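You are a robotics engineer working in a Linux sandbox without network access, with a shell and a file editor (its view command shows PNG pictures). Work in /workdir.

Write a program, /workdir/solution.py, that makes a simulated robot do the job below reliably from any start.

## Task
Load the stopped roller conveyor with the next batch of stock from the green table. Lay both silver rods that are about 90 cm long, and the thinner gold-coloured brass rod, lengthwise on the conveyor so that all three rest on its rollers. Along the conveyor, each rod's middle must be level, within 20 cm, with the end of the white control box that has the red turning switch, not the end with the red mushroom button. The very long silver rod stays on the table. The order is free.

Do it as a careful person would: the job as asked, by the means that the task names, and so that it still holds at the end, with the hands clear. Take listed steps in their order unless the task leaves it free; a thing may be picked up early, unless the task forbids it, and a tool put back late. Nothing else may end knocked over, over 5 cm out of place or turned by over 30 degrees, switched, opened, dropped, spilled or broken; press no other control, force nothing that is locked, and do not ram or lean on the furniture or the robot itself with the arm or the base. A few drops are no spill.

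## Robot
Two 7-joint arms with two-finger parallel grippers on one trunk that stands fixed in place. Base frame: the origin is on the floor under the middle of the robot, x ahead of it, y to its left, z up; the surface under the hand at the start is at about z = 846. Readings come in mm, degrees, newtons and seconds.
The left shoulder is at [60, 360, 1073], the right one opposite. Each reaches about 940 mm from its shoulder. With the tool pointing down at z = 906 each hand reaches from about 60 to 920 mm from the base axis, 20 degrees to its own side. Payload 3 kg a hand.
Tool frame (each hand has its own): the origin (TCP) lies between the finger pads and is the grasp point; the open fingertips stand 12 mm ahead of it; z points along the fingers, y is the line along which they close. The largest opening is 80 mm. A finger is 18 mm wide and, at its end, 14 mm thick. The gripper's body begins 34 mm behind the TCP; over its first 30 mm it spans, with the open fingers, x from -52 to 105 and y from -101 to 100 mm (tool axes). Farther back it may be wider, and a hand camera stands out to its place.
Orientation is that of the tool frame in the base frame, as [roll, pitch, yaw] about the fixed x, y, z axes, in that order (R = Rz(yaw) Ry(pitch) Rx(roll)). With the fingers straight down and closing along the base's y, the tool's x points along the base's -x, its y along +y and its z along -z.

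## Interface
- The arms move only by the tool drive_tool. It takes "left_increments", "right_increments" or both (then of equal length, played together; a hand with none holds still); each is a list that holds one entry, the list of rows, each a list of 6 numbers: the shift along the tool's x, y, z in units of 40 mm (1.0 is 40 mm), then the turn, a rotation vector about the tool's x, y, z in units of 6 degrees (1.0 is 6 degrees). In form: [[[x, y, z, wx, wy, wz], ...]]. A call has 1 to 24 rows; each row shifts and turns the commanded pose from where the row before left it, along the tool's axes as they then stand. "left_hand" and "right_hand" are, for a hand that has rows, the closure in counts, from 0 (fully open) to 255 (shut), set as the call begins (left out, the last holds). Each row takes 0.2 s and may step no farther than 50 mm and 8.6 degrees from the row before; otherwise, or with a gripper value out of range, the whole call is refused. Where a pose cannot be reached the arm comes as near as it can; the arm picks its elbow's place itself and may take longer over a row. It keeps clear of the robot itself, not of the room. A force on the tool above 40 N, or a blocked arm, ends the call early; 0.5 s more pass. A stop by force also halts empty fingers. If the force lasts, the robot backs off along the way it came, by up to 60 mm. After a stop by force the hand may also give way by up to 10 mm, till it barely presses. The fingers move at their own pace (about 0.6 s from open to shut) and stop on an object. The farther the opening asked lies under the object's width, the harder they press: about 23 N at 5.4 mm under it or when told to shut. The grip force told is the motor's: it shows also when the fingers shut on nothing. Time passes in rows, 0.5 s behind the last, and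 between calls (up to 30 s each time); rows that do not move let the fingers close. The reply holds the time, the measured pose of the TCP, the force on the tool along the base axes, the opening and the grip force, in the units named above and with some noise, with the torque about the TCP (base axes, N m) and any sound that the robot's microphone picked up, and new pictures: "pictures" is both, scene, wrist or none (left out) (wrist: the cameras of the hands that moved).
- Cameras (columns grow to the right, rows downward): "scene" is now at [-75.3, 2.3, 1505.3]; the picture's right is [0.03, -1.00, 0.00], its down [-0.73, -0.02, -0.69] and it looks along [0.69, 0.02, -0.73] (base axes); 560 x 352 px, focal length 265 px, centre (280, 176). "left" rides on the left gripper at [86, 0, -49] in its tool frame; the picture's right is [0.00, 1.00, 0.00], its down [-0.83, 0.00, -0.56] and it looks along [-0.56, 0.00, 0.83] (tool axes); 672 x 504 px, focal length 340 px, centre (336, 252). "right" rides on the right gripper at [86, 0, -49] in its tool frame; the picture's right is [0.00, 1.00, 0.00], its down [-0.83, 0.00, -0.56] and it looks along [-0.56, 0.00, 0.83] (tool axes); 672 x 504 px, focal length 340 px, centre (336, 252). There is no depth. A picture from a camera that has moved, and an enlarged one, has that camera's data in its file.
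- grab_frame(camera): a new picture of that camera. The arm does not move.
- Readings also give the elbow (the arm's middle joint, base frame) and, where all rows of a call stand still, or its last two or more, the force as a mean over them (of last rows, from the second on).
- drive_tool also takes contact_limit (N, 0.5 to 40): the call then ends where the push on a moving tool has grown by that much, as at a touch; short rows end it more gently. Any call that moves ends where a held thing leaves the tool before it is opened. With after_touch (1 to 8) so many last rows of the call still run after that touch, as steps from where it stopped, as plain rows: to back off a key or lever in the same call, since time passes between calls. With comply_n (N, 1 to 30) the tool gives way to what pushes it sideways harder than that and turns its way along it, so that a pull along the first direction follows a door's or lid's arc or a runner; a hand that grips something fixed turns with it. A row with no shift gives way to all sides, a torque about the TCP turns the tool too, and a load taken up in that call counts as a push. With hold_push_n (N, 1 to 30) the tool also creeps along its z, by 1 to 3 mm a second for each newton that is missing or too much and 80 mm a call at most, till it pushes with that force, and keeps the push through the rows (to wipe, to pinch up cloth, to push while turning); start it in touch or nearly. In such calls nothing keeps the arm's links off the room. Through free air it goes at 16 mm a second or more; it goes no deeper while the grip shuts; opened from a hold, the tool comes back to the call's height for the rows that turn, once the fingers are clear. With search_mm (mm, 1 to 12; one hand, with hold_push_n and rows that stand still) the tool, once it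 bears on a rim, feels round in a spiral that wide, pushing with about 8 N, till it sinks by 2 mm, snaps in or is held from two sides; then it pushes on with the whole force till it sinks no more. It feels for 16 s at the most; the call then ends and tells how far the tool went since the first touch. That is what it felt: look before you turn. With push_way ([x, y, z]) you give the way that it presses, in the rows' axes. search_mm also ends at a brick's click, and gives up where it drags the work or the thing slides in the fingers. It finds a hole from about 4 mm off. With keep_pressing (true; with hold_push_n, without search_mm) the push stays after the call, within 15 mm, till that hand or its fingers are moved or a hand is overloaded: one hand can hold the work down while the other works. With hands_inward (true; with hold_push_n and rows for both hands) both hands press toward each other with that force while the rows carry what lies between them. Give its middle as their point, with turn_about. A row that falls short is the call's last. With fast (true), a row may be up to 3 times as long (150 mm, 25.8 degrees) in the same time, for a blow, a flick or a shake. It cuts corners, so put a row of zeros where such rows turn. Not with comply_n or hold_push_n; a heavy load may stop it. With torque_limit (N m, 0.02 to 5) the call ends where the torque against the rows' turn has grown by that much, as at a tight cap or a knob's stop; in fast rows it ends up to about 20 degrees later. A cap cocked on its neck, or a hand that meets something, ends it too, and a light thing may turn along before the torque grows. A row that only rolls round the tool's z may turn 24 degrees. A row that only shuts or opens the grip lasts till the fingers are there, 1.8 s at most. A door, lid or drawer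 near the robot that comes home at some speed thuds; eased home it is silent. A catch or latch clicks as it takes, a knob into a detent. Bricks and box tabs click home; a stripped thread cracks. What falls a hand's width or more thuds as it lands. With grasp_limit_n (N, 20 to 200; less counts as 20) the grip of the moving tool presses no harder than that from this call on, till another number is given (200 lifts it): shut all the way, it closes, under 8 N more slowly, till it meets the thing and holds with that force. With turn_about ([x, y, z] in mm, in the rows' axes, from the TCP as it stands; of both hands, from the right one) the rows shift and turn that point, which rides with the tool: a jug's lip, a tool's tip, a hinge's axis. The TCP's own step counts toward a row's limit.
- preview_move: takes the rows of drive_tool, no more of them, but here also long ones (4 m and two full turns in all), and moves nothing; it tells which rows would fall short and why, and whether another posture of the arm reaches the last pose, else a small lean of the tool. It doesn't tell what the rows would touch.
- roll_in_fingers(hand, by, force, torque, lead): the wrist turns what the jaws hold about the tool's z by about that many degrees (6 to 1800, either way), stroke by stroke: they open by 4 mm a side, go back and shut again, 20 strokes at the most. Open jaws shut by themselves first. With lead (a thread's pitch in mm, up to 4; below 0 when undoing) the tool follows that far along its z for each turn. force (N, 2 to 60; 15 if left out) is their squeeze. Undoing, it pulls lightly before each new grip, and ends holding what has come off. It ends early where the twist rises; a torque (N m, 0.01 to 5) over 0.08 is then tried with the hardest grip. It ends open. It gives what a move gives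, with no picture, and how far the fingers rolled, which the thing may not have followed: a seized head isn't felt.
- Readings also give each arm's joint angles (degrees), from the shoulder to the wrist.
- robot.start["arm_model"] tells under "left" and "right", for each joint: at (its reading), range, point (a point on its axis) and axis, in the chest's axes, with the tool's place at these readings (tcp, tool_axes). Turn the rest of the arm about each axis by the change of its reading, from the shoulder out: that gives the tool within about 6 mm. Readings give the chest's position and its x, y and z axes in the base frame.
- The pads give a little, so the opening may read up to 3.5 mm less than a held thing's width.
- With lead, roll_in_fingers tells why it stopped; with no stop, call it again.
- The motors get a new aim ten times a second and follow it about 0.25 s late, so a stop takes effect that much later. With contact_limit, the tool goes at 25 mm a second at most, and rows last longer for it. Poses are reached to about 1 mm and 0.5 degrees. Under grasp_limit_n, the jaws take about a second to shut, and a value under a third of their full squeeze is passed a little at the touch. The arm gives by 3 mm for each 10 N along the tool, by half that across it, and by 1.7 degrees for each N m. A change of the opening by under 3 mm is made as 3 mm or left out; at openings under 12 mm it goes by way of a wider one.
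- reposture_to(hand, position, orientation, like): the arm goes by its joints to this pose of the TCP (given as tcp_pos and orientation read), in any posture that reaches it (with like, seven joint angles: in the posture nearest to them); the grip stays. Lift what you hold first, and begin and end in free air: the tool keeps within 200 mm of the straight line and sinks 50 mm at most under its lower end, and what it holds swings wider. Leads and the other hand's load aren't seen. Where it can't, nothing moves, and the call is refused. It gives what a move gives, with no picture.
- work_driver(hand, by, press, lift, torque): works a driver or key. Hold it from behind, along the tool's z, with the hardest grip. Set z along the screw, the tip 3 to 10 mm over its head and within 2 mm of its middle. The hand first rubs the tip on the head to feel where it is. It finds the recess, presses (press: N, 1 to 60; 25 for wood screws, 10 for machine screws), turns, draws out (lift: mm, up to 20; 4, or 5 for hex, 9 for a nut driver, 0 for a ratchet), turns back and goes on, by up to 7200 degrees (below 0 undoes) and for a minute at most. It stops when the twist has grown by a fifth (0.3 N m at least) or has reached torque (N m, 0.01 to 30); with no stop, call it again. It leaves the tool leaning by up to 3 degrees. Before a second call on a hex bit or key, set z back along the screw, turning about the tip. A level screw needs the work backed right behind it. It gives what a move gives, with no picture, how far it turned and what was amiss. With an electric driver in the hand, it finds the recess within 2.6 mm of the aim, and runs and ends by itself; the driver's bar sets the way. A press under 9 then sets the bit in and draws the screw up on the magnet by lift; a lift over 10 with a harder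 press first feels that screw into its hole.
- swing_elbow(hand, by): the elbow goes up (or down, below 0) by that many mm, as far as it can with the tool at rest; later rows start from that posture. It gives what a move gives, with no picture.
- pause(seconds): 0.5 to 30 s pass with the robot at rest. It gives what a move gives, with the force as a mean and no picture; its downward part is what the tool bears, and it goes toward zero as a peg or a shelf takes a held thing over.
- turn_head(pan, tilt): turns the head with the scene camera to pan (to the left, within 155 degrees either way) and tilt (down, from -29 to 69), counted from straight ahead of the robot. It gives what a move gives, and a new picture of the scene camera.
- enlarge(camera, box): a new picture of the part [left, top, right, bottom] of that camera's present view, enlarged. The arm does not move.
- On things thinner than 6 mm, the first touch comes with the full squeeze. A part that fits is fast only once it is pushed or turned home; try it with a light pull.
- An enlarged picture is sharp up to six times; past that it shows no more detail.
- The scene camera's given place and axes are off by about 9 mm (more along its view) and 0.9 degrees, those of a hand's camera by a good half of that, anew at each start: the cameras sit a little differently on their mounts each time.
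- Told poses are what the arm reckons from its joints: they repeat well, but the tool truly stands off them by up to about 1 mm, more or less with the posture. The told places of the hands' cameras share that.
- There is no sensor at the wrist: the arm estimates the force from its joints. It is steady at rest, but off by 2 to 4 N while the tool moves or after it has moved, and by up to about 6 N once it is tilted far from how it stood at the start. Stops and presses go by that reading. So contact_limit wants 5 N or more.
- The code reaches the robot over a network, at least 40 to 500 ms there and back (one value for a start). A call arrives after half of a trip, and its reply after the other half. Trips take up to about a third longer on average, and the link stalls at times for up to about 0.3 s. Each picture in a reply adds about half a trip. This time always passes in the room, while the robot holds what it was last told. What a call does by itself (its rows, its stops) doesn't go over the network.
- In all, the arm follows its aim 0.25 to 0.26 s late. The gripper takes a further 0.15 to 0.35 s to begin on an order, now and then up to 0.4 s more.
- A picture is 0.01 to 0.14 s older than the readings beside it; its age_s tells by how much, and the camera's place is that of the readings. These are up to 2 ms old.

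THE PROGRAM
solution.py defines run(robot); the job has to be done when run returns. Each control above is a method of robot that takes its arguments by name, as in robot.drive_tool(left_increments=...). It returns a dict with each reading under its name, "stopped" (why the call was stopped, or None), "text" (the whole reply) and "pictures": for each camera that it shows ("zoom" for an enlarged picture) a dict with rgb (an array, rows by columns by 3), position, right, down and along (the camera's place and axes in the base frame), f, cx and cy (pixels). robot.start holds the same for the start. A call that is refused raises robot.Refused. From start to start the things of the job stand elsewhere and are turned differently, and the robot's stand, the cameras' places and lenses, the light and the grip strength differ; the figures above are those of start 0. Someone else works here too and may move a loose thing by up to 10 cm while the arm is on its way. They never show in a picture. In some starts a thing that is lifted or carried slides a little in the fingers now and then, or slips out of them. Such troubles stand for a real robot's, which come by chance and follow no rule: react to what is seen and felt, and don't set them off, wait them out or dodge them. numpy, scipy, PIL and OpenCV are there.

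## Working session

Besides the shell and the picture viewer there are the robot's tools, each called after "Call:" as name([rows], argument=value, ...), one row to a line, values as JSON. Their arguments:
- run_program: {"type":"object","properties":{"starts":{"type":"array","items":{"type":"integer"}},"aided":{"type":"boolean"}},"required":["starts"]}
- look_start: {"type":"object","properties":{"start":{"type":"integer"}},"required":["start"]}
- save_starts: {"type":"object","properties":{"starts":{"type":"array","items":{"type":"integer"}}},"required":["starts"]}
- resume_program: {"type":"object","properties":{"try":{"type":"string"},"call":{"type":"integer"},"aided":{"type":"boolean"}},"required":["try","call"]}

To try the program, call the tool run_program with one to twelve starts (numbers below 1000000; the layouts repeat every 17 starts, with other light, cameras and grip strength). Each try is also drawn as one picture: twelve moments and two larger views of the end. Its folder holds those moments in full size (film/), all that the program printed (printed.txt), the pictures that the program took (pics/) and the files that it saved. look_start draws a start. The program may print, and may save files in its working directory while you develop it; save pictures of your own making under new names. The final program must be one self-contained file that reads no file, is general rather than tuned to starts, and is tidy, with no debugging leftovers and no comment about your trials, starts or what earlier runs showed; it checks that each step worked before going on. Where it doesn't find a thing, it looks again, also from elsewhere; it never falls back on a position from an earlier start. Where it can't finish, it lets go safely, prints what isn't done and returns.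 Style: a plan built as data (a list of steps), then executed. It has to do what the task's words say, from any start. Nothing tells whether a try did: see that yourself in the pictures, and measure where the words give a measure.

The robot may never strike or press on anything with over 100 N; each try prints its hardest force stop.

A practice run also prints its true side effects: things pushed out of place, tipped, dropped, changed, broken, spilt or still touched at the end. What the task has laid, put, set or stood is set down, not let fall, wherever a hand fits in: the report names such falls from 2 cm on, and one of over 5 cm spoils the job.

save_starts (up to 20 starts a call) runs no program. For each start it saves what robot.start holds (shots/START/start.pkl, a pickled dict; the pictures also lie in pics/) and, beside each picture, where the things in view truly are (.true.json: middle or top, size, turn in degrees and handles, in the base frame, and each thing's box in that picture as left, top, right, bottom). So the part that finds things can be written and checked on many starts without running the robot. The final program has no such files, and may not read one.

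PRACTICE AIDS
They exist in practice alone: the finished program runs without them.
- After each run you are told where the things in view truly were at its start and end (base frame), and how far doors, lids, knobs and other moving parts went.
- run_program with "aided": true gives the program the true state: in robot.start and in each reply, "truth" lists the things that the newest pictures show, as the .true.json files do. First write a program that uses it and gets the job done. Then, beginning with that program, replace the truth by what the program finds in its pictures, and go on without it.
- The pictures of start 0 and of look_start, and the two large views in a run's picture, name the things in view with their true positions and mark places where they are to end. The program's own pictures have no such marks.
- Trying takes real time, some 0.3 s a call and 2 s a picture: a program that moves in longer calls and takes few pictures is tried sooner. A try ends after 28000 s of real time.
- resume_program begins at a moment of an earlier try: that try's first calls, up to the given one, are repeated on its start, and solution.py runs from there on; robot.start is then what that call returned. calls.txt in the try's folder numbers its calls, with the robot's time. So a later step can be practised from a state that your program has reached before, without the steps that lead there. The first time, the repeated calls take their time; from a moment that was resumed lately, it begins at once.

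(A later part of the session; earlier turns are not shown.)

Call:
run_program(starts=[24,28,19,20,21,29], aided=true)

```text
start 24: the program ran to its end; ended at 514 s after 213 calls; force stops 0; side effects: none; picture: runs/016_start24/film.png
truly, at the start (base frame, mm): short silver rod middle [680.0, 140.0, 870.0], turned 0.0 degrees; roller conveyor top [375.0, -150.0, 850.0], turned 0.0 degrees; short silver rod middle [765.0, 140.0, 870.0], turned 0.0 degrees; brass rod middle [543.0, -318.0, 862.0], turned 2.0 degrees; black direction switch middle [570.0, 265.0, 912.0], turned to 0.0 degrees (shut 0.0, open 60.0); red power switch middle [570.0, 195.0, 911.0], turned to 90.0 degrees (shut 0.0, open 90.0); green start button middle [570.0, 330.0, 906.0], slid to -0.0 (shut 0.0, open 5.0); black stop button middle [570.0, 395.0, 906.0], slid to -0.0 (shut 0.0, open 5.0); conveyor roller middle [375.0, -286.0, 825.0], turned to 0.0 degrees (shut 0.0, open 360.0); blue index button middle [570.0, 465.0, 906.0], slid to -0.0 (shut 0.0, open 5.0); conveyor roller middle [375.0, -484.0, 825.0], turned to 0.0 degrees (shut 0.0, open 360.0); red emergency stop middle [570.0, 535.0, 927.0], slid to 0.0 (shut 0.0, open 8.0); conveyor roller middle [375.0, -88.0, 825.0], turned to 0.0 degrees (shut 0.0, open 360.0); conveyor roller middle [375.0, 307.0, 825.0], turned to 0.0 degrees (shut 0.0, open 360.0)
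truly, at the end (base frame, mm): short silver rod middle [429.0, 138.0, 870.0], turned 0.0 degrees; roller conveyor top [375.0, -150.0, 850.0], turned 0.0 degrees; short silver rod middle [370.0, 139.0, 870.0], turned 1.0 degrees; brass rod middle [316.0, 50.0, 863.0], turned 180.0 degrees; red emergency stop middle [570.0, 535.0, 927.0], slid to 0.0 (shut 0.0, open 8.0); blue index button middle [570.0, 465.0, 906.0], slid to -0.0 (shut 0.0, open 5.0); black stop button middle [570.0, 395.0, 906.0], slid to -0.0 (shut 0.0, open 5.0); green start button middle [570.0, 330.0, 906.0], slid to -0.0 (shut 0.0, open 5.0); black direction switch middle [570.0, 265.0, 912.0], turned to 0.0 degrees (shut 0.0, open 60.0); conveyor roller middle [375.0, -484.0, 825.0], turned to 0.8 degrees (shut 0.0, open 360.0); conveyor roller middle [375.0, 505.0, 825.0], turned to 0.2 degrees (shut 0.0, open 360.0); conveyor roller middle [375.0, 307.0, 825.0], turned to 0.1 degrees (shut 0.0, open 360.0); red power switch middle [570.0, 195.0, 911.0], turned to 90.0 degrees (shut 0.0, open 90.0); conveyor roller middle [375.0, -286.0, 825.0], turned to 1.1 degrees (shut 0.0, open 360.0); conveyor roller middle [375.0, -682.0, 825.0], turned to -0.0 degrees (shut 0.0, open 360.0); conveyor roller middle [375.0, 702.0, 825.0], turned to 0.0 degrees (shut 0.0, open 360.0)
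truly, parts that move: black direction switch turns from 0 (shut) to 60 (open) degrees: 0 at the start, 0 to 0 on the way, 0 at the end; red power switch turns from 0 (shut) to 90 (open) degrees: 90 at the start, 90 to 90 on the way, 90 at the end; green start button slides from 0 (shut) to 5 (open) mm: -0 at the start, -0 to -0 on the way, -0 at the end; black stop button slides from 0 (shut) to 5 (open) mm: -0 at the start, -0 to -0 on the way, -0 at the end; conveyor roller turns from 0 (shut) to 360 (open) degrees: 0 at the start, -0.1 to 1.2 on the way, 1.1 at the end; blue index button slides from 0 (shut) to 5 (open) mm: -0 at the start, -0 to -0 on the way, -0 at the end; conveyor roller turns from 0 (shut) to 360 (open) degrees: 0 at the start, 0 to 0.9 on the way, 0.8 at the end; red emergency stop slides from 0 (shut) to 8 (open) mm: 0 at the start, 0 to 0 on the way, 0 at the end
Starting the brass rod afresh: the rod is not between the fingers.
All three rods lie on the conveyor.

start 28: the program ran to its end; ended at 298 s after 119 calls; force stops 0; side effects: none; picture: runs/016_start28/film.png
truly, at the start (base frame, mm): short silver rod middle [680.0, 90.0, 870.0], turned 0.0 degrees; roller conveyor top [375.0, -200.0, 850.0], turned 0.0 degrees; short silver rod middle [765.0, 90.0, 870.0], turned 0.0 degrees; brass rod middle [532.0, -385.0, 862.0], turned -4.0 degrees; red power switch middle [570.0, 145.0, 911.0], turned to 90.0 degrees (shut 0.0, open 90.0); black direction switch middle [570.0, 215.0, 912.0], turned to 0.0 degrees (shut 0.0, open 60.0); green start button middle [570.0, 280.0, 906.0], slid to -0.0 (shut 0.0, open 5.0); black stop button middle [570.0, 345.0, 906.0], slid to -0.0 (shut 0.0, open 5.0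); conveyor roller middle [375.0, 59.0, 825.0], turned to 0.0 degrees (shut 0.0, open 360.0); conveyor roller middle [375.0, 257.0, 825.0], turned to 0.0 degrees (shut 0.0, open 360.0); blue index button middle [570.0, 415.0, 906.0], slid to -0.0 (shut 0.0, open 5.0); conveyor roller middle [375.0, -336.0, 825.0], turned to 0.0 degrees (shut 0.0, open 360.0); red emergency stop middle [570.0, 485.0, 927.0], slid to 0.0 (shut 0.0, open 8.0); conveyor roller middle [375.0, -534.0, 825.0], turned to 0.0 degrees (shut 0.0, open 360.0); conveyor roller middle [375.0, -138.0, 825.0], turned to 0.0 degrees (shut 0.0, open 360.0); long silver rod middle [840.0, -200.0, 870.0], turned 0.0 degrees
truly, at the end (base frame, mm): short silver rod middle [429.0, 90.0, 870.0], turned 0.0 degrees; roller conveyor top [375.0, -200.0, 850.0], turned 0.0 degrees; short silver rod middle [365.0, 23.0, 870.0], turned 0.0 degrees; brass rod middle [315.0, 87.0, 863.0], turned -180.0 degrees; red emergency stop middle [570.0, 485.0, 927.0], slid to 0.0 (shut 0.0, open 8.0); blue index button middle [570.0, 415.0, 906.0], slid to -0.0 (shut 0.0, open 5.0); black stop button middle [570.0, 345.0, 906.0], slid to -0.0 (shut 0.0, open 5.0); green start button middle [570.0, 280.0, 906.0], slid to -0.0 (shut 0.0, open 5.0); conveyor roller middle [375.0, 455.0, 825.0], turned to -0.0 degrees (shut 0.0, open 360.0); conveyor roller middle [375.0, -534.0, 825.0], turned to 0.0 degrees (shut 0.0, open 360.0); rubber stamp middle [550.0, 680.0, 889.0], turned 90.0 degrees; conveyor roller middle [375.0, -336.0, 825.0], turned to 0.1 degrees (shut 0.0, open 360.0); black direction switch middle [570.0, 215.0, 912.0], turned to 0.0 degrees (shut 0.0, open 60.0); conveyor roller middle [375.0, 652.0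, 825.0], turned to 0.0 degrees (shut 0.0, open 360.0); conveyor roller middle [375.0, 257.0, 825.0], turned to 0.0 degrees (shut 0.0, open 360.0)
truly, parts that move: red power switch turns from 0 (shut) to 90 (open) degrees: 90 at the start, 90 to 90 on the way, 90 at the end; black direction switch turns from 0 (shut) to 60 (open) degrees: 0 at the start, 0 to 0 on the way, 0 at the end; green start button slides from 0 (shut) to 5 (open) mm: -0 at the start, -0 to -0 on the way, -0 at the end; black stop button slides from 0 (shut) to 5 (open) mm: -0 at the start, -0 to -0 on the way, -0 at the end; conveyor roller turns from 0 (shut) to 360 (open) degrees: 0 at the start, 0 to 0 on the way, 0 at the end; conveyor roller turns from 0 (shut) to 360 (open) degrees: 0 at the start, 0 to 0 on the way, 0 at the end; blue index button slides from 0 (shut) to 5 (open) mm: -0 at the start, -0 to -0 on the way, -0 at the end; conveyor roller turns from 0 (shut) to 360 (open) degrees: 0 at the start, 0 to 0.1 on the way, 0.1 at the end
Starting the brass rod afresh: the rod is not between the fingers.
All three rods lie on the conveyor.

start 19: the program ran to its end; ended at 313 s after 120 calls; force stops 0; side effects: none; picture: runs/016_start19/film.png
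truly, at the start (base frame, mm): short silver rod middle [730.0, 40.0, 870.0], turned 0.0 degrees; roller conveyor top [425.0, -250.0, 850.0], turned 0.0 degrees; short silver rod middle [815.0, 40.0, 870.0], turned 0.0 degrees; brass rod middle [639.0, -564.0, 862.0], turned -178.0 degrees; red power switch middle [620.0, 95.0, 911.0], turned to 90.0 degrees (shut 0.0, open 90.0); black direction switch middle [620.0, 165.0, 912.0], turned to 0.0 degrees (shut 0.0, open 60.0); conveyor roller middle [425.0, 9.0, 825.0], turned to 0.0 degrees (shut 0.0, open 360.0); conveyor roller middle [425.0, -386.0, 825.0], turned to 0.0 degrees (shut 0.0, open 360.0); conveyor roller middle [425.0, -188.0, 825.0], turned to 0.0 degrees (shut 0.0, open 360.0); green start button middle [620.0, 230.0, 906.0], slid to -0.0 (shut 0.0, open 5.0); conveyor roller middle [425.0, 207.0, 825.0], turned to 0.0 degrees (shut 0.0, open 360.0); black stop button middle [620.0, 295.0, 906.0], slid to -0.0 (shut 0.0, open 5.0); conveyor roller middle [425.0, -584.0, 825.0], turned to 0.0 degrees (shut 0.0, open 360.0)
truly, at the end (base frame, mm): short silver rod middle [478.0, 42.0, 870.0], turned 0.0 degrees; roller conveyor top [425.0, -250.0, 850.0], turned 0.0 degrees; short silver rod middle [416.0, -39.0, 870.0], turned 0.0 degrees; brass rod middle [365.0, 45.0, 862.0], turned -179.0 degrees; red emergency stop middle [620.0, 435.0, 927.0], slid to 0.0 (shut 0.0, open 8.0); blue index button middle [620.0, 365.0, 906.0], slid to -0.0 (shut 0.0, open 5.0); conveyor roller middle [425.0, 405.0, 825.0], turned to 0.0 degrees (shut 0.0, open 360.0); black stop button middle [620.0, 295.0, 906.0], slid to -0.0 (shut 0.0, open 5.0); conveyor roller middle [425.0, -386.0, 825.0], turned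 to -0.0 degrees (shut 0.0, open 360.0); rubber stamp middle [600.0, 630.0, 889.0], turned 90.0 degrees; conveyor roller middle [425.0, -584.0, 825.0], turned to 0.0 degrees (shut 0.0, open 360.0); conveyor roller middle [425.0, 602.0, 825.0], turned to 0.0 degrees (shut 0.0, open 360.0); green start button middle [620.0, 230.0, 906.0], slid to -0.0 (shut 0.0, open 5.0)
truly, parts that move: red power switch turns from 0 (shut) to 90 (open) degrees: 90 at the start, 90 to 90 on the way, 90 at the end; black direction switch turns from 0 (shut) to 60 (open) degrees: 0 at the start, 0 to 0 on the way, 0 at the end; conveyor roller turns from 0 (shut) to 360 (open) degrees: 0 at the start, 0 to 0 on the way, 0 at the end; conveyor roller turns from 0 (shut) to 360 (open) degrees: 0 at the start, 0 to 0 on the way, -0 at the end; conveyor roller turns from 0 (shut) to 360 (open) degrees: 0 at the start, 0 to 0 on the way, -0 at the end; green start button slides from 0 (shut) to 5 (open) mm: -0 at the start, -0 to -0 on the way, -0 at the end; conveyor roller turns from 0 (shut) to 360 (open) degrees: 0 at the start, 0 to 0 on the way, 0 at the end; black stop button slides from 0 (shut) to 5 (open) mm: -0 at the start, -0 to -0 on the way, -0 at the end
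Starting the silver rod afresh: the rod is not between the fingers.
All three rods lie on the conveyor.

start 20: the program ran to its end; ended at 282 s after 120 calls; force stops 0; side effects: none; picture: runs/016_start20/film.png
truly, at the start (base frame, mm): short silver rod middle [730.0, 90.0, 870.0], turned 0.0 degrees; roller conveyor top [425.0, -200.0, 850.0], turned 0.0 degrees; short silver rod middle [815.0, 90.0, 870.0], turned 0.0 degrees; brass rod middle [612.0, -537.0, 862.0], turned 179.0 degrees; red power switch middle [620.0, 145.0, 911.0], turned to 90.0 degrees (shut 0.0, open 90.0); black direction switch middle [620.0, 215.0, 912.0], turned to 0.0 degrees (shut 0.0, open 60.0); conveyor roller middle [425.0, -336.0, 825.0], turned to 0.0 degrees (shut 0.0, open 360.0); green start button middle [620.0, 280.0, 906.0], slid to -0.0 (shut 0.0, open 5.0); conveyor roller middle [425.0, -534.0, 825.0], turned to 0.0 degrees (shut 0.0, open 360.0); black stop button middle [620.0, 345.0, 906.0], slid to -0.0 (shut 0.0, open 5.0); conveyor roller middle [425.0, -138.0, 825.0], turned to 0.0 degrees (shut 0.0, open 360.0); conveyor roller middle [425.0, 59.0, 825.0], turned to 0.0 degrees (shut 0.0, open 360.0); blue index button middle [620.0, 415.0, 906.0], slid to -0.0 (shut 0.0, open 5.0); conveyor roller middle [425.0, 257.0, 825.0], turned to 0.0 degrees (shut 0.0, open 360.0); long silver rod middle [890.0, -200.0, 870.0], turned 0.0 degrees; red emergency stop middle [620.0, 485.0, 927.0], slid to 0.0 (shut 0.0, open 8.0)
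truly, at the end (base frame, mm): short silver rod middle [478.0, 93.0, 870.0], turned 0.0 degrees; roller conveyor top [425.0, -200.0, 850.0], turned 0.0 degrees; short silver rod middle [416.0, 8.0, 870.0], turned 0.0 degrees; brass rod middle [365.0, 90.0, 862.0], turned -180.0 degrees; red emergency stop middle [620.0, 485.0, 927.0], slid to 0.0 (shut 0.0, open 8.0); blue index button middle [620.0, 415.0, 906.0], slid to -0.0 (shut 0.0, open 5.0); black stop button middle [620.0, 345.0, 906.0], slid to -0.0 (shut 0.0, open 5.0); conveyor roller middle [425.0, 455.0, 825.0], turned to -0.0 degrees (shut 0.0, open 360.0); conveyor roller middle [425.0, -534.0, 825.0], turned to 0.0 degrees (shut 0.0, open 360.0); green start button middle [620.0, 280.0, 906.0], slid to -0.0 (shut 0.0, open 5.0); conveyor roller middle [425.0, -336.0, 825.0], turned to -0.0 degrees (shut 0.0, open 360.0); rubber stamp middle [600.0, 680.0, 889.0], turned 90.0 degrees; conveyor roller middle [425.0, 652.0, 825.0], turned to 0.0 degrees (shut 0.0, open 360.0); black direction switch middle [620.0, 215.0, 912.0], turned to 0.0 degrees (shut 0.0, open 60.0); conveyor roller middle [425.0, 257.0, 825.0], turned to -0.0 degrees (shut 0.0, open 360.0)
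truly, parts that move: red power switch turns from 0 (shut) to 90 (open) degrees: 90 at the start, 90 to 90 on the way, 90 at the end; black direction switch turns from 0 (shut) to 60 (open) degrees: 0 at the start, 0 to 0 on the way, 0 at the end; conveyor roller turns from 0 (shut) to 360 (open) degrees: 0 at the start, 0 to 0 on the way, -0 at the end; green start button slides from 0 (shut) to 5 (open) mm: -0 at the start, -0 to -0 on the way, -0 at the end; conveyor roller turns from 0 (shut) to 360 (open) degrees: 0 at the start, 0 to 0 on the way, 0 at the end; black stop button slides from 0 (shut) to 5 (open) mm: -0 at the start, -0 to -0 on the way, -0 at the end; conveyor roller turns from 0 (shut) to 360 (open) degrees: 0 at the start, 0 to 0 on the way, -0 at the end; conveyor roller turns from 0 (shut) to 360 (open) degrees: 0 at the start, 0 to 0 on the way, 0 at the end
Starting the silver rod afresh: the rod is not between the fingers.
All three rods lie on the conveyor.

start 21: the program ran to its end; ended at 238 s after 95 calls; force stops 0; side effects: short rod was dropped, not set down; short silver rod was let fall 12 cm into its place; picture: runs/016_start21/film.png
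truly, at the start (base frame, mm): short silver rod middle [730.0, 90.0, 870.0], turned 0.0 degrees; roller conveyor top [425.0, -200.0, 850.0], turned 0.0 degrees; short silver rod middle [815.0, 90.0, 870.0], turned 0.0 degrees; brass rod middle [619.0, -379.0, 862.0], turned -177.0 degrees; black direction switch middle [620.0, 215.0, 912.0], turned to 0.0 degrees (shut 0.0, open 60.0); red power switch middle [620.0, 145.0, 911.0], turned to 90.0 degrees (shut 0.0, open 90.0); green start button middle [620.0, 280.0, 906.0], slid to -0.0 (shut 0.0, open 5.0); black stop button middle [620.0, 345.0, 906.0], slid to -0.0 (shut 0.0, open 5.0); blue index button middle [620.0, 415.0, 906.0], slid to -0.0 (shut 0.0, open 5.0); red emergency stop middle [620.0, 485.0, 927.0], slid to 0.0 (shut 0.0, open 8.0); conveyor roller middle [425.0, -336.0, 825.0], turned to 0.0 degrees (shut 0.0, open 360.0); conveyor roller middle [425.0, 257.0, 825.0], turned to 0.0 degrees (shut 0.0, open 360.0); conveyor roller middle [425.0, 59.0, 825.0], turned to 0.0 degrees (shut 0.0, open 360.0); conveyor roller middle [425.0, -534.0, 825.0], turned to 0.0 degrees (shut 0.0, open 360.0); conveyor roller middle [425.0, -138.0, 825.0], turned to 0.0 degrees (shut 0.0, open 360.0)
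truly, at the end (base frame, mm): short silver rod middle [479.0, 82.0, 870.0], turned 0.0 degrees; roller conveyor top [425.0, -200.0, 850.0], turned 0.0 degrees; short silver rod middle [417.0, 152.0, 870.0], turned 0.0 degrees; brass rod middle [365.0, 89.0, 862.0], turned -180.0 degrees; red emergency stop middle [620.0, 485.0, 927.0], slid to 0.0 (shut 0.0, open 8.0); blue index button middle [620.0, 415.0, 906.0], slid to -0.0 (shut 0.0, open 5.0); black stop button middle [620.0, 345.0, 906.0], slid to -0.0 (shut 0.0, open 5.0); conveyor roller middle [425.0, 455.0, 825.0], turned to 0.0 degrees (shut 0.0, open 360.0); conveyor roller middle [425.0, -534.0, 825.0], turned to 0.0 degrees (shut 0.0, open 360.0); green start button middle [620.0, 280.0, 906.0], slid to -0.0 (shut 0.0, open 5.0); conveyor roller middle [425.0, -336.0, 825.0], turned to -0.1 degrees (shut 0.0, open 360.0); rubber stamp middle [600.0, 680.0, 889.0], turned 90.0 degrees; conveyor roller middle [425.0, 652.0, 825.0], turned to 0.0 degrees (shut 0.0, open 360.0); black direction switch middle [620.0, 215.0, 912.0], turned to 0.0 degrees (shut 0.0, open 60.0); conveyor roller middle [425.0, 257.0, 825.0], turned to 0.1 degrees (shut 0.0, open 360.0)
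truly, parts that move: black direction switch turns from 0 (shut) to 60 (open) degrees: 0 at the start, 0 to 0 on the way, 0 at the end; red power switch turns from 0 (shut) to 90 (open) degrees: 90 at the start, 90 to 90 on the way, 90 at the end; green start button slides from 0 (shut) to 5 (open) mm: -0 at the start, -0 to -0 on the way, -0 at the end; black stop button slides from 0 (shut) to 5 (open) mm: -0 at the start, -0 to -0 on the way, -0 at the end; blue index button slides from 0 (shut) to 5 (open) mm: -0 at the start, -0 to -0 on the way, -0 at the end; red emergency stop slides from 0 (shut) to 8 (open) mm: 0 at the start, 0 to 0 on the way, 0 at the end; conveyor roller turns from 0 (shut) to 360 (open) degrees: 0 at the start, -0.1 to 0 on the way, -0.1 at the end; conveyor roller turns from 0 (shut) to 360 (open) degrees: 0 at the start, 0 to 0.1 on the way, 0.1 at the end
Starting the silver rod afresh: the rod is not between the fingers.
All three rods lie on the conveyor.

start 29: the program ran to its end; ended at 264 s after 97 calls; force stops 0; side effects: none; picture: runs/016_start29/film.png
truly, at the start (base frame, mm): short silver rod middle [730.0, 190.0, 870.0], turned 0.0 degrees; roller conveyor top [425.0, -100.0, 850.0], turned 0.0 degrees; short silver rod middle [815.0, 190.0, 870.0], turned 0.0 degrees; brass rod middle [592.0, -228.0, 862.0], turned 6.0 degrees; red power switch middle [620.0, 245.0, 911.0], turned to 90.0 degrees (shut 0.0, open 90.0); black direction switch middle [620.0, 315.0, 912.0], turned to 0.0 degrees (shut 0.0, open 60.0); conveyor roller middle [425.0, 159.0, 825.0], turned to 0.0 degrees (shut 0.0, open 360.0); green start button middle [620.0, 380.0, 906.0], slid to -0.0 (shut 0.0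, open 5.0); conveyor roller middle [425.0, 357.0, 825.0], turned to 0.0 degrees (shut 0.0, open 360.0); black stop button middle [620.0, 445.0, 906.0], slid to -0.0 (shut 0.0, open 5.0); conveyor roller middle [425.0, -38.0, 825.0], turned to 0.0 degrees (shut 0.0, open 360.0); conveyor roller middle [425.0, -236.0, 825.0], turned to 0.0 degrees (shut 0.0, open 360.0); long silver rod middle [890.0, -100.0, 870.0], turned 0.0 degrees; blue index button middle [620.0, 515.0, 906.0], slid to -0.0 (shut 0.0, open 5.0); conveyor roller middle [425.0, -434.0, 825.0], turned to 0.0 degrees (shut 0.0, open 360.0); red emergency stop middle [620.0, 585.0, 927.0], slid to 0.0 (shut 0.0, open 8.0)
truly, at the end (base frame, mm): short silver rod middle [477.0, 190.0, 870.0], turned 0.0 degrees; roller conveyor top [425.0, -100.0, 850.0], turned 0.0 degrees; short silver rod middle [416.0, 106.0, 870.0], turned 0.0 degrees; brass rod middle [364.0, 194.0, 862.0], turned 0.0 degrees; red emergency stop middle [620.0, 585.0, 927.0], slid to 0.0 (shut 0.0, open 8.0); blue index button middle [620.0, 515.0, 906.0], slid to -0.0 (shut 0.0, open 5.0); black stop button middle [620.0, 445.0, 906.0], slid to -0.0 (shut 0.0, open 5.0); green start button middle [620.0, 380.0, 906.0], slid to -0.0 (shut 0.0, open 5.0); black direction switch middle [620.0, 315.0, 912.0], turned to 0.0 degrees (shut 0.0, open 60.0); conveyor roller middle [425.0, -434.0, 825.0], turned to 0.0 degrees (shut 0.0, open 360.0); conveyor roller middle [425.0, 555.0, 825.0], turned to 0.1 degrees (shut 0.0, open 360.0); conveyor roller middle [425.0, 357.0, 825.0], turned to 0.1 degrees (shut 0.0, open 360.0); conveyor roller middle [425.0, -632.0, 825.0], turned to 0.0 degrees (shut 0.0, open 360.0); red power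 switch middle [620.0, 245.0, 911.0], turned to 90.0 degrees (shut 0.0, open 90.0); conveyor roller middle [425.0, -236.0, 825.0], turned to 0.1 degrees (shut 0.0, open 360.0)
truly, parts that move: red power switch turns from 0 (shut) to 90 (open) degrees: 90 at the start, 90 to 90 on the way, 90 at the end; black direction switch turns from 0 (shut) to 60 (open) degrees: 0 at the start, 0 to 0 on the way, 0 at the end; conveyor roller turns from 0 (shut) to 360 (open) degrees: 0 at the start, 0 to 0.2 on the way, 0.2 at the end; green start button slides from 0 (shut) to 5 (open) mm: -0 at the start, -0 to -0 on the way, -0 at the end; conveyor roller turns from 0 (shut) to 360 (open) degrees: 0 at the start, 0 to 0.1 on the way, 0.1 at the end; black stop button slides from 0 (shut) to 5 (open) mm: -0 at the start, -0 to -0 on the way, -0 at the end; conveyor roller turns from 0 (shut) to 360 (open) degrees: 0 at the start, 0 to 0.1 on the way, 0.1 at the end; conveyor roller turns from 0 (shut) to 360 (open) degrees: 0 at the start, 0 to 0.1 on the way, 0.1 at the end
Starting the silver rod afresh: the rod is not between the fingers.
All three rods lie on the conveyor.
```

```bash
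cd /workdir && cat build.sh && wc -l src/* && cat src/a_head.py && cat src/d_act.py
```

```text
#!/bin/sh
cd /workdir
cat src/a_head.py src/b_see.py src/c_plan.py src/d_act.py > solution.py
[ "$1" = final ] || cat src/z_dev.py $1 >> solution.py
python3 -m py_compile solution.py
  124 src/a_head.py
  334 src/b_see.py
  146 src/c_plan.py
  350 src/d_act.py
   34 src/z_dev.py
  988 total
"""Loads the roller conveyor with the two short silver rods and the brass rod.

The hand cameras survey the station, a list of steps is planned for one rod at
a time, and the steps are executed and checked. The station is surveyed anew
after every rod and after every failed step. Lengths are mm, angles degrees.
"""
import copy
import itertools
from dataclasses import dataclass, replace

import cv2
import numpy as np
from scipy.spatial.transform import Rotation

HANDS = ("left", "right")
SIDE = {"left": 1, "right": -1}
UP = np.array([0.0, 0.0, 1.0])

# The station's build. "Across" counts from the conveyor's centre line toward the table.
WORK_Z = 850.0                    # table top and roller tops
ROLLER_HALF = 88.0
RAIL_FOOT, RAIL_CREST, RAIL_OUTER, RAIL_Z = 92.0, 106.0, 113.0, 876.0
BEAM_EDGE, BEAM_Z = -145.0, 845.0  # outer edge of the orange beam
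BOX_Z, BOX_HALF, BOX_MARGIN = 900.0, 70.0, 52.0  # margin: end control to box end
KNOB_Z, MUSHROOM_Z = 926.0, 940.0
RADIUS = {"brass": 12.5, "silver": 20.0, "long": 20.0}
LENGTH = {"brass": 800.0, "silver": 900.0}

# The gripper's build: a finger's thickness along the tool's z.
FINGER = ((12.0, 14.5), (-7.0, 14.5), (-23.0, 26.0), (-34.0, 26.0))
BODY = (((-42, 0, 42), 101, -34), ((-52,), 101, -47), ((70, 105), 45, -38))  # xs, half width, z
FULL_OPENING = 80.2
SHOULDER = np.array([60.0, 360.0, 1073.0])

# The job: the rods in their order, each with its lane across the conveyor.
LOADS = (("brass", -60.0), ("silver", 53.0), ("silver", -8.0))
# Ways to hold a rod, the best first: for each hand the first, the last and the liked place along it.
HOLDS = {"brass": ({"right": (0, 0, 0)}, {"left": (150, 360, 255), "right": (-360, -150, -255)},
                   {"left": (0, 0, 0)}),
         "silver": ({"left": (-140, 430, 250), "right": (-390, -360, -375)},)}
FINGER_PLAY = 2.5                 # between each open finger and the rod
APPROACH, HOVER = 130.0, 50.0     # heights of the TCP over a rod
# Survey places: across from the conveyor, TCP height, then the left and the right hand's (y, nod).
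SURVEYS = (((0, 1150, (330, 0), (-330, 0)), (215, 1180, (560, 20), (-790, -20)),
            (215, 1180, (330, 0), (-520, 0)), (215, 1180, (80, 0), (-280, 0))),
           ((40, 1200, (640, 25), (-640, -25)), (40, 1200, (200, 0), (-200, 0)),
            (190, 1200, (680, 30), (-820, -30)), (190, 1200, (430, 10), (-620, -10)),
            (190, 1200, (180, 0), (-380, 0))))
PARK = np.array([450.0, 480.0, 1200.0])
MOST_TRIES = 5                    # at a rod in one and the same place
ROLL_STROKE = 7.0                 # how far one stroke of the fingertips rolls a rod
MOST_DROOP = 2.5                  # of a held rod, between two places 35 mm apart
CARRY_MARGIN = {"brass": 25.0, "silver": 35.0}

STRIP_CONTRAST = 0.4              # least log brightness by which a rod outshines its sides


class Trouble(Exception):
    """A step did not work out."""


@dataclass(frozen=True)
class Line:
    """A level line that runs roughly along the base's y."""
    centre: np.ndarray
    yaw: float

    @property
    def along(self):
        a = np.radians(self.yaw)
        return np.array([-np.sin(a), np.cos(a), 0.0])

    @property
    def across(self):
        return np.cross(self.along, UP)

    def point(self, along, across=0.0, up=0.0):
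        along, across, up = (np.asarray(v, float)[..., None] for v in (along, across, up))
        return self.centre + along * self.along + across * self.across + up * UP

    def grid(self, along, across, up=0.0):
        return self.point(along[:, None], across[None, :], up)

    def coordinates(self, points):
        """Along, across and up of points, from the line's centre."""
        d = np.asarray(points) - self.centre
        return d @ self.along, d @ self.across, d @ UP


@dataclass(frozen=True)
class Rod(Line):
    kind: str
    length: float

    @property
    def radius(self):
        return RADIUS[self.kind]

    @property
    def ends(self):
        return self.point([-self.length / 2, self.length / 2])


@dataclass(frozen=True)
class Station:
    conveyor: Line
    switch: np.ndarray
    mushroom: np.ndarray
    rods: tuple

    @property
    def goal(self):
        """Where along the conveyor the box's end with the turning switch lies."""
        switch, mushroom = self.conveyor.coordinates([self.switch, self.mushroom])[0]
        return switch + np.sign(switch - mushroom) * BOX_MARGIN

    def box_distance(self, points):
        """The level distance of points from the control box, below zero inside it."""
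        along, across, _ = self.conveyor.coordinates(points)
        ends, sides, _ = self.conveyor.coordinates([self.switch, self.mushroom])
        return np.maximum(np.abs(along - ends.mean()) - np.ptp(ends) / 2 - BOX_MARGIN,
                          np.abs(across - sides.mean()) - BOX_HALF)


# ---------------------------------------------------------------- acting

class Arms:
    """Both arms: straight moves, grips and the hand cameras."""

    def __init__(self, robot):
        self.robot, self.reading = robot, robot.start
        self.mounts = {hand: Mount() for hand in HANDS}
        self.aims = {}
        self.linked = False

    def pose(self, hand):
        tool = Rotation.from_euler("xyz", self.reading[f"{hand}_orientation"], degrees=True)
        return np.array(self.reading[f"{hand}_tcp_pos"], float), tool.as_matrix()

    def opening(self, hand):
        return self.reading[f"{hand}_gripper_width"]

    def origin(self, hand):
        """Where a move begins. Hands linked by a rod go on from their last aim, lest they pull on each other."""
        return self.aims[hand] if self.linked else self.pose(hand)

    def follow(self, paths, **options):
        """Drives each hand through its poses, one a row. Returns why it stopped early, or None."""
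        count = max(len(path) for path in paths.values())
        for first in range(0, count, 24):
            rows = {}
            for hand, path in paths.items():
                poses = [self.origin(hand)] + path[first:first + 24]
                self.aims[hand] = poses[-1]
                rows[f"{hand}_increments"] = [[
                    [*map(float, tool.T @ (q - p) / 40),
                     *map(float, Rotation.from_matrix(tool.T @ next_tool).as_rotvec(degrees=True) / 6)]
                    for (p, tool), (q, next_tool) in zip(poses, poses[1:])]]
            self.reading = self.robot.drive_tool(**rows, **options)
            if self.reading["stopped"]:
                self.aims.update({hand: self.pose(hand) for hand in paths})
                break
        return self.reading["stopped"]

    def move(self, goals, step=40.0, **options):
        """Moves the hands straight to their goals in rows of at most that many mm."""
        starts = {hand: self.origin(hand) for hand in goals}
        turns = {hand: Rotation.from_matrix(goals[hand][1] @ starts[hand][1].T).as_rotvec() for hand in goals}
        count = max(int(max(np.linalg.norm(goals[hand][0] - starts[hand][0]) / step,
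                            np.degrees(np.linalg.norm(turns[hand])) / 7)) + 1 for hand in goals)
        return self.follow({hand: [(p + share * (goals[hand][0] - p),
                                    Rotation.from_rotvec(share * turns[hand]).as_matrix() @ tool)
                                   for share in np.arange(1, count + 1) / count]
                            for hand, (p, tool) in starts.items()}, **options)

    def miss(self, goals):
        return max(np.linalg.norm(self.pose(hand)[0] - position) for hand, (position, _) in goals.items())

    def go(self, goals, step=40.0, within=8.0, **options):
        """A move through free air, which has to arrive."""
        stopped = self.move(goals, step, **options)
        if stopped or self.miss(goals) > within:
            raise Trouble(f"a move did not arrive ({stopped or 'out of reach'})")

    def set_opening(self, hands, opening):
        closure = int(np.clip(round(255 * (1 - opening / FULL_OPENING)), 0, 255))
        self.reading = self.robot.drive_tool(**{f"{hand}_increments": [[[0.0] * 6] * 5] for hand in hands},
                                             **{f"{hand}_hand": closure for hand in hands})

    def look(self, hands=HANDS):
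        self.reading = self.robot.drive_tool(**{f"{hand}_increments": [[[0.0] * 6]] for hand in hands},
                                             pictures="wrist")
        return {hand: View(self.reading["pictures"][hand], *self.pose(hand), self.opening(hand))
                .remounted(self.mounts[hand]) for hand in hands}


class Loader:
    """The steps that a plan is made of. Each raises Trouble where it did not work."""

    def __init__(self, robot):
        self.arms = Arms(robot)
        self.conveyor = self.controls = self.station = None
        self.holding, self.trail = None, []

    def execute(self, plan):
        for step, *arguments in plan:
            getattr(self, step)(*arguments)

    # Looking.

    def look_from(self, line, across, height, *places):
        lean = 5.0 if across > 100 else 0.0
        self.arms.go({hand: (line.point(y, across, height - WORK_Z), tool_axes(hand, line.yaw, lean, nod))
                      for hand, (y, nod) in zip(HANDS, places)}, within=80)
        return self.arms.look()

    def find_station(self):
        """Finds the conveyor and calibrates the cameras on its rails."""
        for x, y in ((430.0, 330), (350.0, 480), (520.0, 220)):
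            looks = [self.look_from(Line(np.array([x, 0.0, WORK_Z]), 0.0), 0, 1120, (y, 0), (-y, 0))]
            beam = [find_beam(view) for view in looks[0].values()]
            if any(point is None for point in beam):
                continue
            beam = line_through(*beam)
            rough = Line(beam.point(0, -BEAM_EDGE, WORK_Z - BEAM_Z), beam.yaw)
            looks += [self.look_from(rough, across, height, (y - 40, 0), (40 - y, 0))
                      for across, height in ((0, 1010), (0, 1180), (110, 1130), (200, 1100))]
            views = {hand: [look[hand] for look in looks] for hand in HANDS}
            sideways = {hand: camera_offset(views[hand]) for hand in HANDS}
            found = calibrate({hand: views[hand][1:3] for hand in HANDS}, sideways, rough)
            if found is not None:
                self.conveyor, self.arms.mounts = found
                return
        raise Trouble("the conveyor was not found")

    def survey(self):
        """Finds the control box and the rods; where something is missing, looks again from elsewhere."""
        self.station, views = None, []
        self.arms.set_opening(HANDS, FULL_OPENING)
        for places in SURVEYS:
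            for place in places:
                views += self.look_from(self.conveyor, *place).values()
            self.controls = self.controls or find_controls(views, self.conveyor)
            if self.controls is None:
                continue
            station = Station(self.conveyor, *self.controls, ())
            self.station = replace(station, rods=find_rods(views, station))
            if sorted(r.kind for r in self.station.rods if r.kind != "long") == sorted(k for k, _ in LOADS):
                return
        if self.station is None:
            raise Trouble("the control box was not found")

    # Taking a rod.

    def approach(self, transfer):
        goals = transfer.poses(transfer.rod, transfer.lean, APPROACH)
        self.arms.set_opening(goals, transfer.opening)
        for hand in set(HANDS) - set(goals):
            rod = transfer.rod
            watch = rod.point(SIDE[hand] * (rod.length / 2 + 80), 0, 240), tool_axes(hand, rod.yaw, 5)
            goals[hand] = watch if reachable(hand, *watch) else park_pose(hand)
        self.arms.go(goals, within=60)

    def aim(self, transfer):
        """From close above, makes sure that the rod still lies there and lines the hands up with it.
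        A rod that two surveys have shown in the same place is trusted to lie there."""
        rod = transfer.rod
        self.arms.go(transfer.poses(rod, transfer.lean, HOVER), 20)
        views, offsets = self.arms.look(), []
        in_place = ends_agree(views.values(), rod, self.station)
        for grip in transfer.grips:
            span = grip.along + SIDE[grip.hand] * np.array([55.0, -110.0])
            span = np.clip(span, 15 - rod.length / 2, rod.length / 2 - 15)
            fitted, higher = fit_outline(views[grip.hand], rod, span, shift=8)
            in_place &= fitted is not None
            offsets.append(rod.coordinates((fitted or rod).point(grip.along))[1])
            note("aim", grip.hand, np.round(offsets[-1], 1), round(higher, 1), in_place)
        if not in_place and not transfer.seen_twice:
            raise Trouble("the rod is no longer where it was")
        first, last = transfer.grips[0].along, transfer.grips[-1].along
        slope = (offsets[0] - offsets[-1]) / (first - last) if first != last else 0.0
        transfer.rod = replace(rod, centre=rod.point(0, offsets[0] - slope * first), yaw=rod.yaw - np.degrees(slope))
        self.arms.go(transfer.poses(transfer.rod, transfer.lean, HOVER - 12), 10, within=3)

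    def descend(self, transfer):
        goals = transfer.poses(transfer.rod, transfer.lean)
        for limit in (10, 18):
            if not self.arms.move(goals, 2.5, contact_limit=limit):
                break
        if self.arms.miss(goals) > 6:
            raise Trouble("the fingers did not get down beside the rod")

    def grasp(self, transfer):
        self.arms.set_opening([grip.hand for grip in transfer.grips], 0)
        self.holding, self.trail, self.arms.linked = transfer, [], len(transfer.grips) > 1
        self.check_hold(transfer)

    def holders(self, transfer):
        return [g.hand for g in transfer.grips if abs(self.arms.opening(g.hand) - 2 * transfer.rod.radius + 1) < 3.5]

    def check_hold(self, transfer):
        if len(self.holders(transfer)) < len(transfer.grips):
            raise Trouble("the rod is not between the fingers")

    def make_way(self, transfer):
        idle = set(HANDS) - {grip.hand for grip in transfer.grips}
        if idle:
            self.arms.go({hand: park_pose(hand) for hand in idle}, within=60)

    # Moving a rod.

    def roll(self, transfer, share):
        """Sets the shut fingers lightly on the rod's top and draws them sideways, which rolls it."""
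        place = between(transfer.rod, transfer.target, share)
        stroke = (transfer.target.centre - transfer.rod.centre) * 2 / 3
        self.arms.go(transfer.poses(place, 0, 10), 15)
        if not self.arms.move(transfer.poses(place, 0, -6), 1.5, contact_limit=7):
            raise Trouble("the fingers did not meet the rod")
        (hand, (aim, tool)), = transfer.poses(place, 0).items()
        touch = np.append(aim[:2], self.arms.pose(hand)[0][2])
        path = [touch - 2 * UP + s * stroke for s in (0, 0, *np.linspace(0, 1, 10), 1, 1)]
        path += [touch + stroke + rise * UP for rise in (0, 4, 12)]
        self.arms.follow({hand: [(position, tool) for position in path]})

    def carry(self, transfer, place, lean, step):
        """Carries the rod on to the next place, gently at both ends of the way."""
        start, first_lean = self.trail[-1] if self.trail else (transfer.rod, transfer.lean)
        count = int(np.linalg.norm(place.ends - start.ends, axis=1).max() / step) + 2
        shares = (1 - np.cos(np.pi * np.arange(1, count + 1) / count)) / 2
        poses = [transfer.poses(between(start, place, s), first_lean + s * (lean - first_lean)) for s in shares]
        stopped = self.arms.follow({hand: [pose[hand] for pose in poses] for hand in poses[0]})
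        self.check_hold(transfer)
        if stopped or self.arms.miss(poses[-1]) > 12:
            raise Trouble(f"the rod could not be carried ({stopped or 'out of reach'})")
        self.trail.append((place, lean))

    def check_level(self, transfer):
        """Sees that a rod held by one hand does not hang down at an end."""
        if len(transfer.grips) > 1:
            return
        grip, = transfer.grips
        view = self.arms.look([grip.hand])[grip.hand]
        held = replace(self.trail[-1][0], centre=view.tcp + (3 - grip.depth) * view.tool[:, 2])
        spans = SIDE[grip.hand] * np.array([[80, 55], [45, 20]])
        (outer, outer_up), (inner, inner_up) = (fit_outline(view, held, span, 3, size=0.3) for span in spans)
        note("held", grip.hand, np.round([outer_up, inner_up], 1) - 3, outer is None, inner is None)
        if outer and inner and abs(outer_up - inner_up) > MOST_DROOP:
            raise Trouble("the rod hangs askew")

    def set_down(self, transfer):
        """Lowers each end till it bears: the rod may have slid down in the fingers."""
        self.arms.move(transfer.poses(transfer.target, 0, 45), 15)
        self.check_hold(transfer)
        self.arms.move(transfer.poses(transfer.target, 0, 16), 3, contact_limit=12)
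        goals = transfer.poses(transfer.target, 0, -1)
        if self.arms.miss(goals) > 21:
            raise Trouble("something lies in the rod's lane")
        self.lower(goals, 1.2)

    def lower(self, goals, step):
        goals = dict(goals)
        while goals:
            stopped = self.arms.move(goals, step, contact_limit=7)
            touched = [hand for hand in goals if stopped and hand in stopped]
            goals = {hand: goal for hand, goal in goals.items() if touched and hand not in touched}

    def release(self, transfer):
        hands = [grip.hand for grip in transfer.grips]
        self.arms.set_opening(hands, transfer.opening)
        self.holding, self.arms.linked = None, False
        if min(self.arms.opening(hand) for hand in hands) < 2 * transfer.rod.radius + 2:
            self.arms.set_opening(hands, transfer.opening + 5)

    def withdraw(self):
        """Draws low hands back along their fingers."""
        poses = {hand: self.arms.pose(hand) for hand in HANDS}
        goals = {hand: (p + tool[:, 2] * (1020 - p[2]) / tool[2, 2], tool) for hand, (p, tool) in poses.items() if p[2] < 1000}
        if goals:
            self.arms.move(goals, 15)

    def let_go(self):
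        """After a failed step: takes a rod that is still held back the way it came, lowers one
        that hangs in one of two hands on the spot, lets go and draws the hands back."""
        transfer = self.holding
        if transfer is not None:
            goals = transfer.poses(transfer.rod, transfer.lean)
            for place, lean in reversed(self.trail):
                if len(self.holders(transfer)) < len(goals) or self.arms.move(transfer.poses(place, lean), 12):
                    goals = {hand: self.arms.pose(hand) for hand in goals}
                    break
            self.lower({hand: (np.append(goals[hand][0][:2], WORK_Z + transfer.rod.radius), goals[hand][1])
                        for hand in self.holders(transfer)}, 2.0)
            self.release(transfer)
        self.withdraw()

    def park(self):
        self.arms.move({hand: park_pose(hand) for hand in HANDS})


def park_pose(hand):
    return PARK * [1, SIDE[hand], 1], tool_axes(hand, 0)


def transfer_steps(transfer):
    if not transfer.route:
        return [("approach", transfer), *[("roll", transfer, n / 3) for n in range(3)], ("withdraw",)]
    lifted, entry, over = transfer.route
    return [("approach", transfer),
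            ("aim", transfer),
            ("descend", transfer),
            ("grasp", transfer),
            ("make_way", transfer),
            ("carry", transfer, lifted, transfer.lean, 10),
            ("check_level", transfer),
            ("carry", transfer, entry, 0, 18),
            ("carry", transfer, over, 0, 22),
            ("set_down", transfer),
            ("release", transfer),
            ("withdraw",)]


def is_loaded(station, rod):
    along, across, _ = station.conveyor.coordinates(rod.ends)
    return np.abs(across).max() < ROLLER_HALF - 3 and abs(along.mean() - station.goal) < 170


def in_lane(station, rod, kind, lane):
    off = np.abs(station.conveyor.coordinates(rod.ends)[1] - lane).max()
    return rod.kind == kind and is_loaded(station, rod) and off < 9


def missing(station):
    """The kinds of the rods that do not yet lie as the job asks."""
    kinds = [kind for kind, _ in LOADS]
    for rod in station.rods if station else ():
        if rod.kind in kinds and is_loaded(station, rod):
            kinds.remove(rod.kind)
    return kinds


def next_transfer(station, failed):
    """The transfer that fills the first open lane it can, else one that frees a rod; or None."""
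    lanes = [(k, lane) for k, lane in LOADS if not any(in_lane(station, rod, k, lane) for rod in station.rods)]
    rods = [rod for rod in station.rods if not any(in_lane(station, rod, *load) for load in LOADS)]
    rods.sort(key=lambda rod: station.conveyor.coordinates(rod.centre)[1])
    jobs = [(rod, lane, [t for t in failed if np.linalg.norm(t.rod.centre - rod.centre) < 15])
            for kind, lane in lanes for rod in rods if rod.kind == kind]
    jobs = [(rod, lane, tries) for rod, lane, tries in jobs if len(tries) < MOST_TRIES]
    plans = itertools.chain((plan_transfer(station, *job) for job in jobs),
                            (plan_roll(station, rod) for rod, _, _ in jobs))
    return next(filter(None, plans), None)


def run(robot):
    loader, failed = Loader(robot), []
    try:
        loader.execute([("find_station",), ("survey",)])
        for _ in range(MOST_TRIES * len(LOADS)):
            transfer = next_transfer(loader.station, failed) if missing(loader.station) else None
            if transfer is None:
                break
            try:
                loader.execute(transfer_steps(transfer))
            except (Trouble, robot.Refused) as trouble:
                print(f"Starting the {transfer.rod.kind} rod afresh: {trouble}.")
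                failed.append(transfer)
                loader.let_go()
            loader.execute([("survey",)])
    except (Trouble, robot.Refused) as trouble:
        print(f"Giving up: {trouble}.")
        loader.let_go()
    loader.park()
    left = missing(loader.station)
    print(f"Not done: rods not seen on the conveyor: {', '.join(left)}." if left else "All three rods lie on the conveyor.")
```

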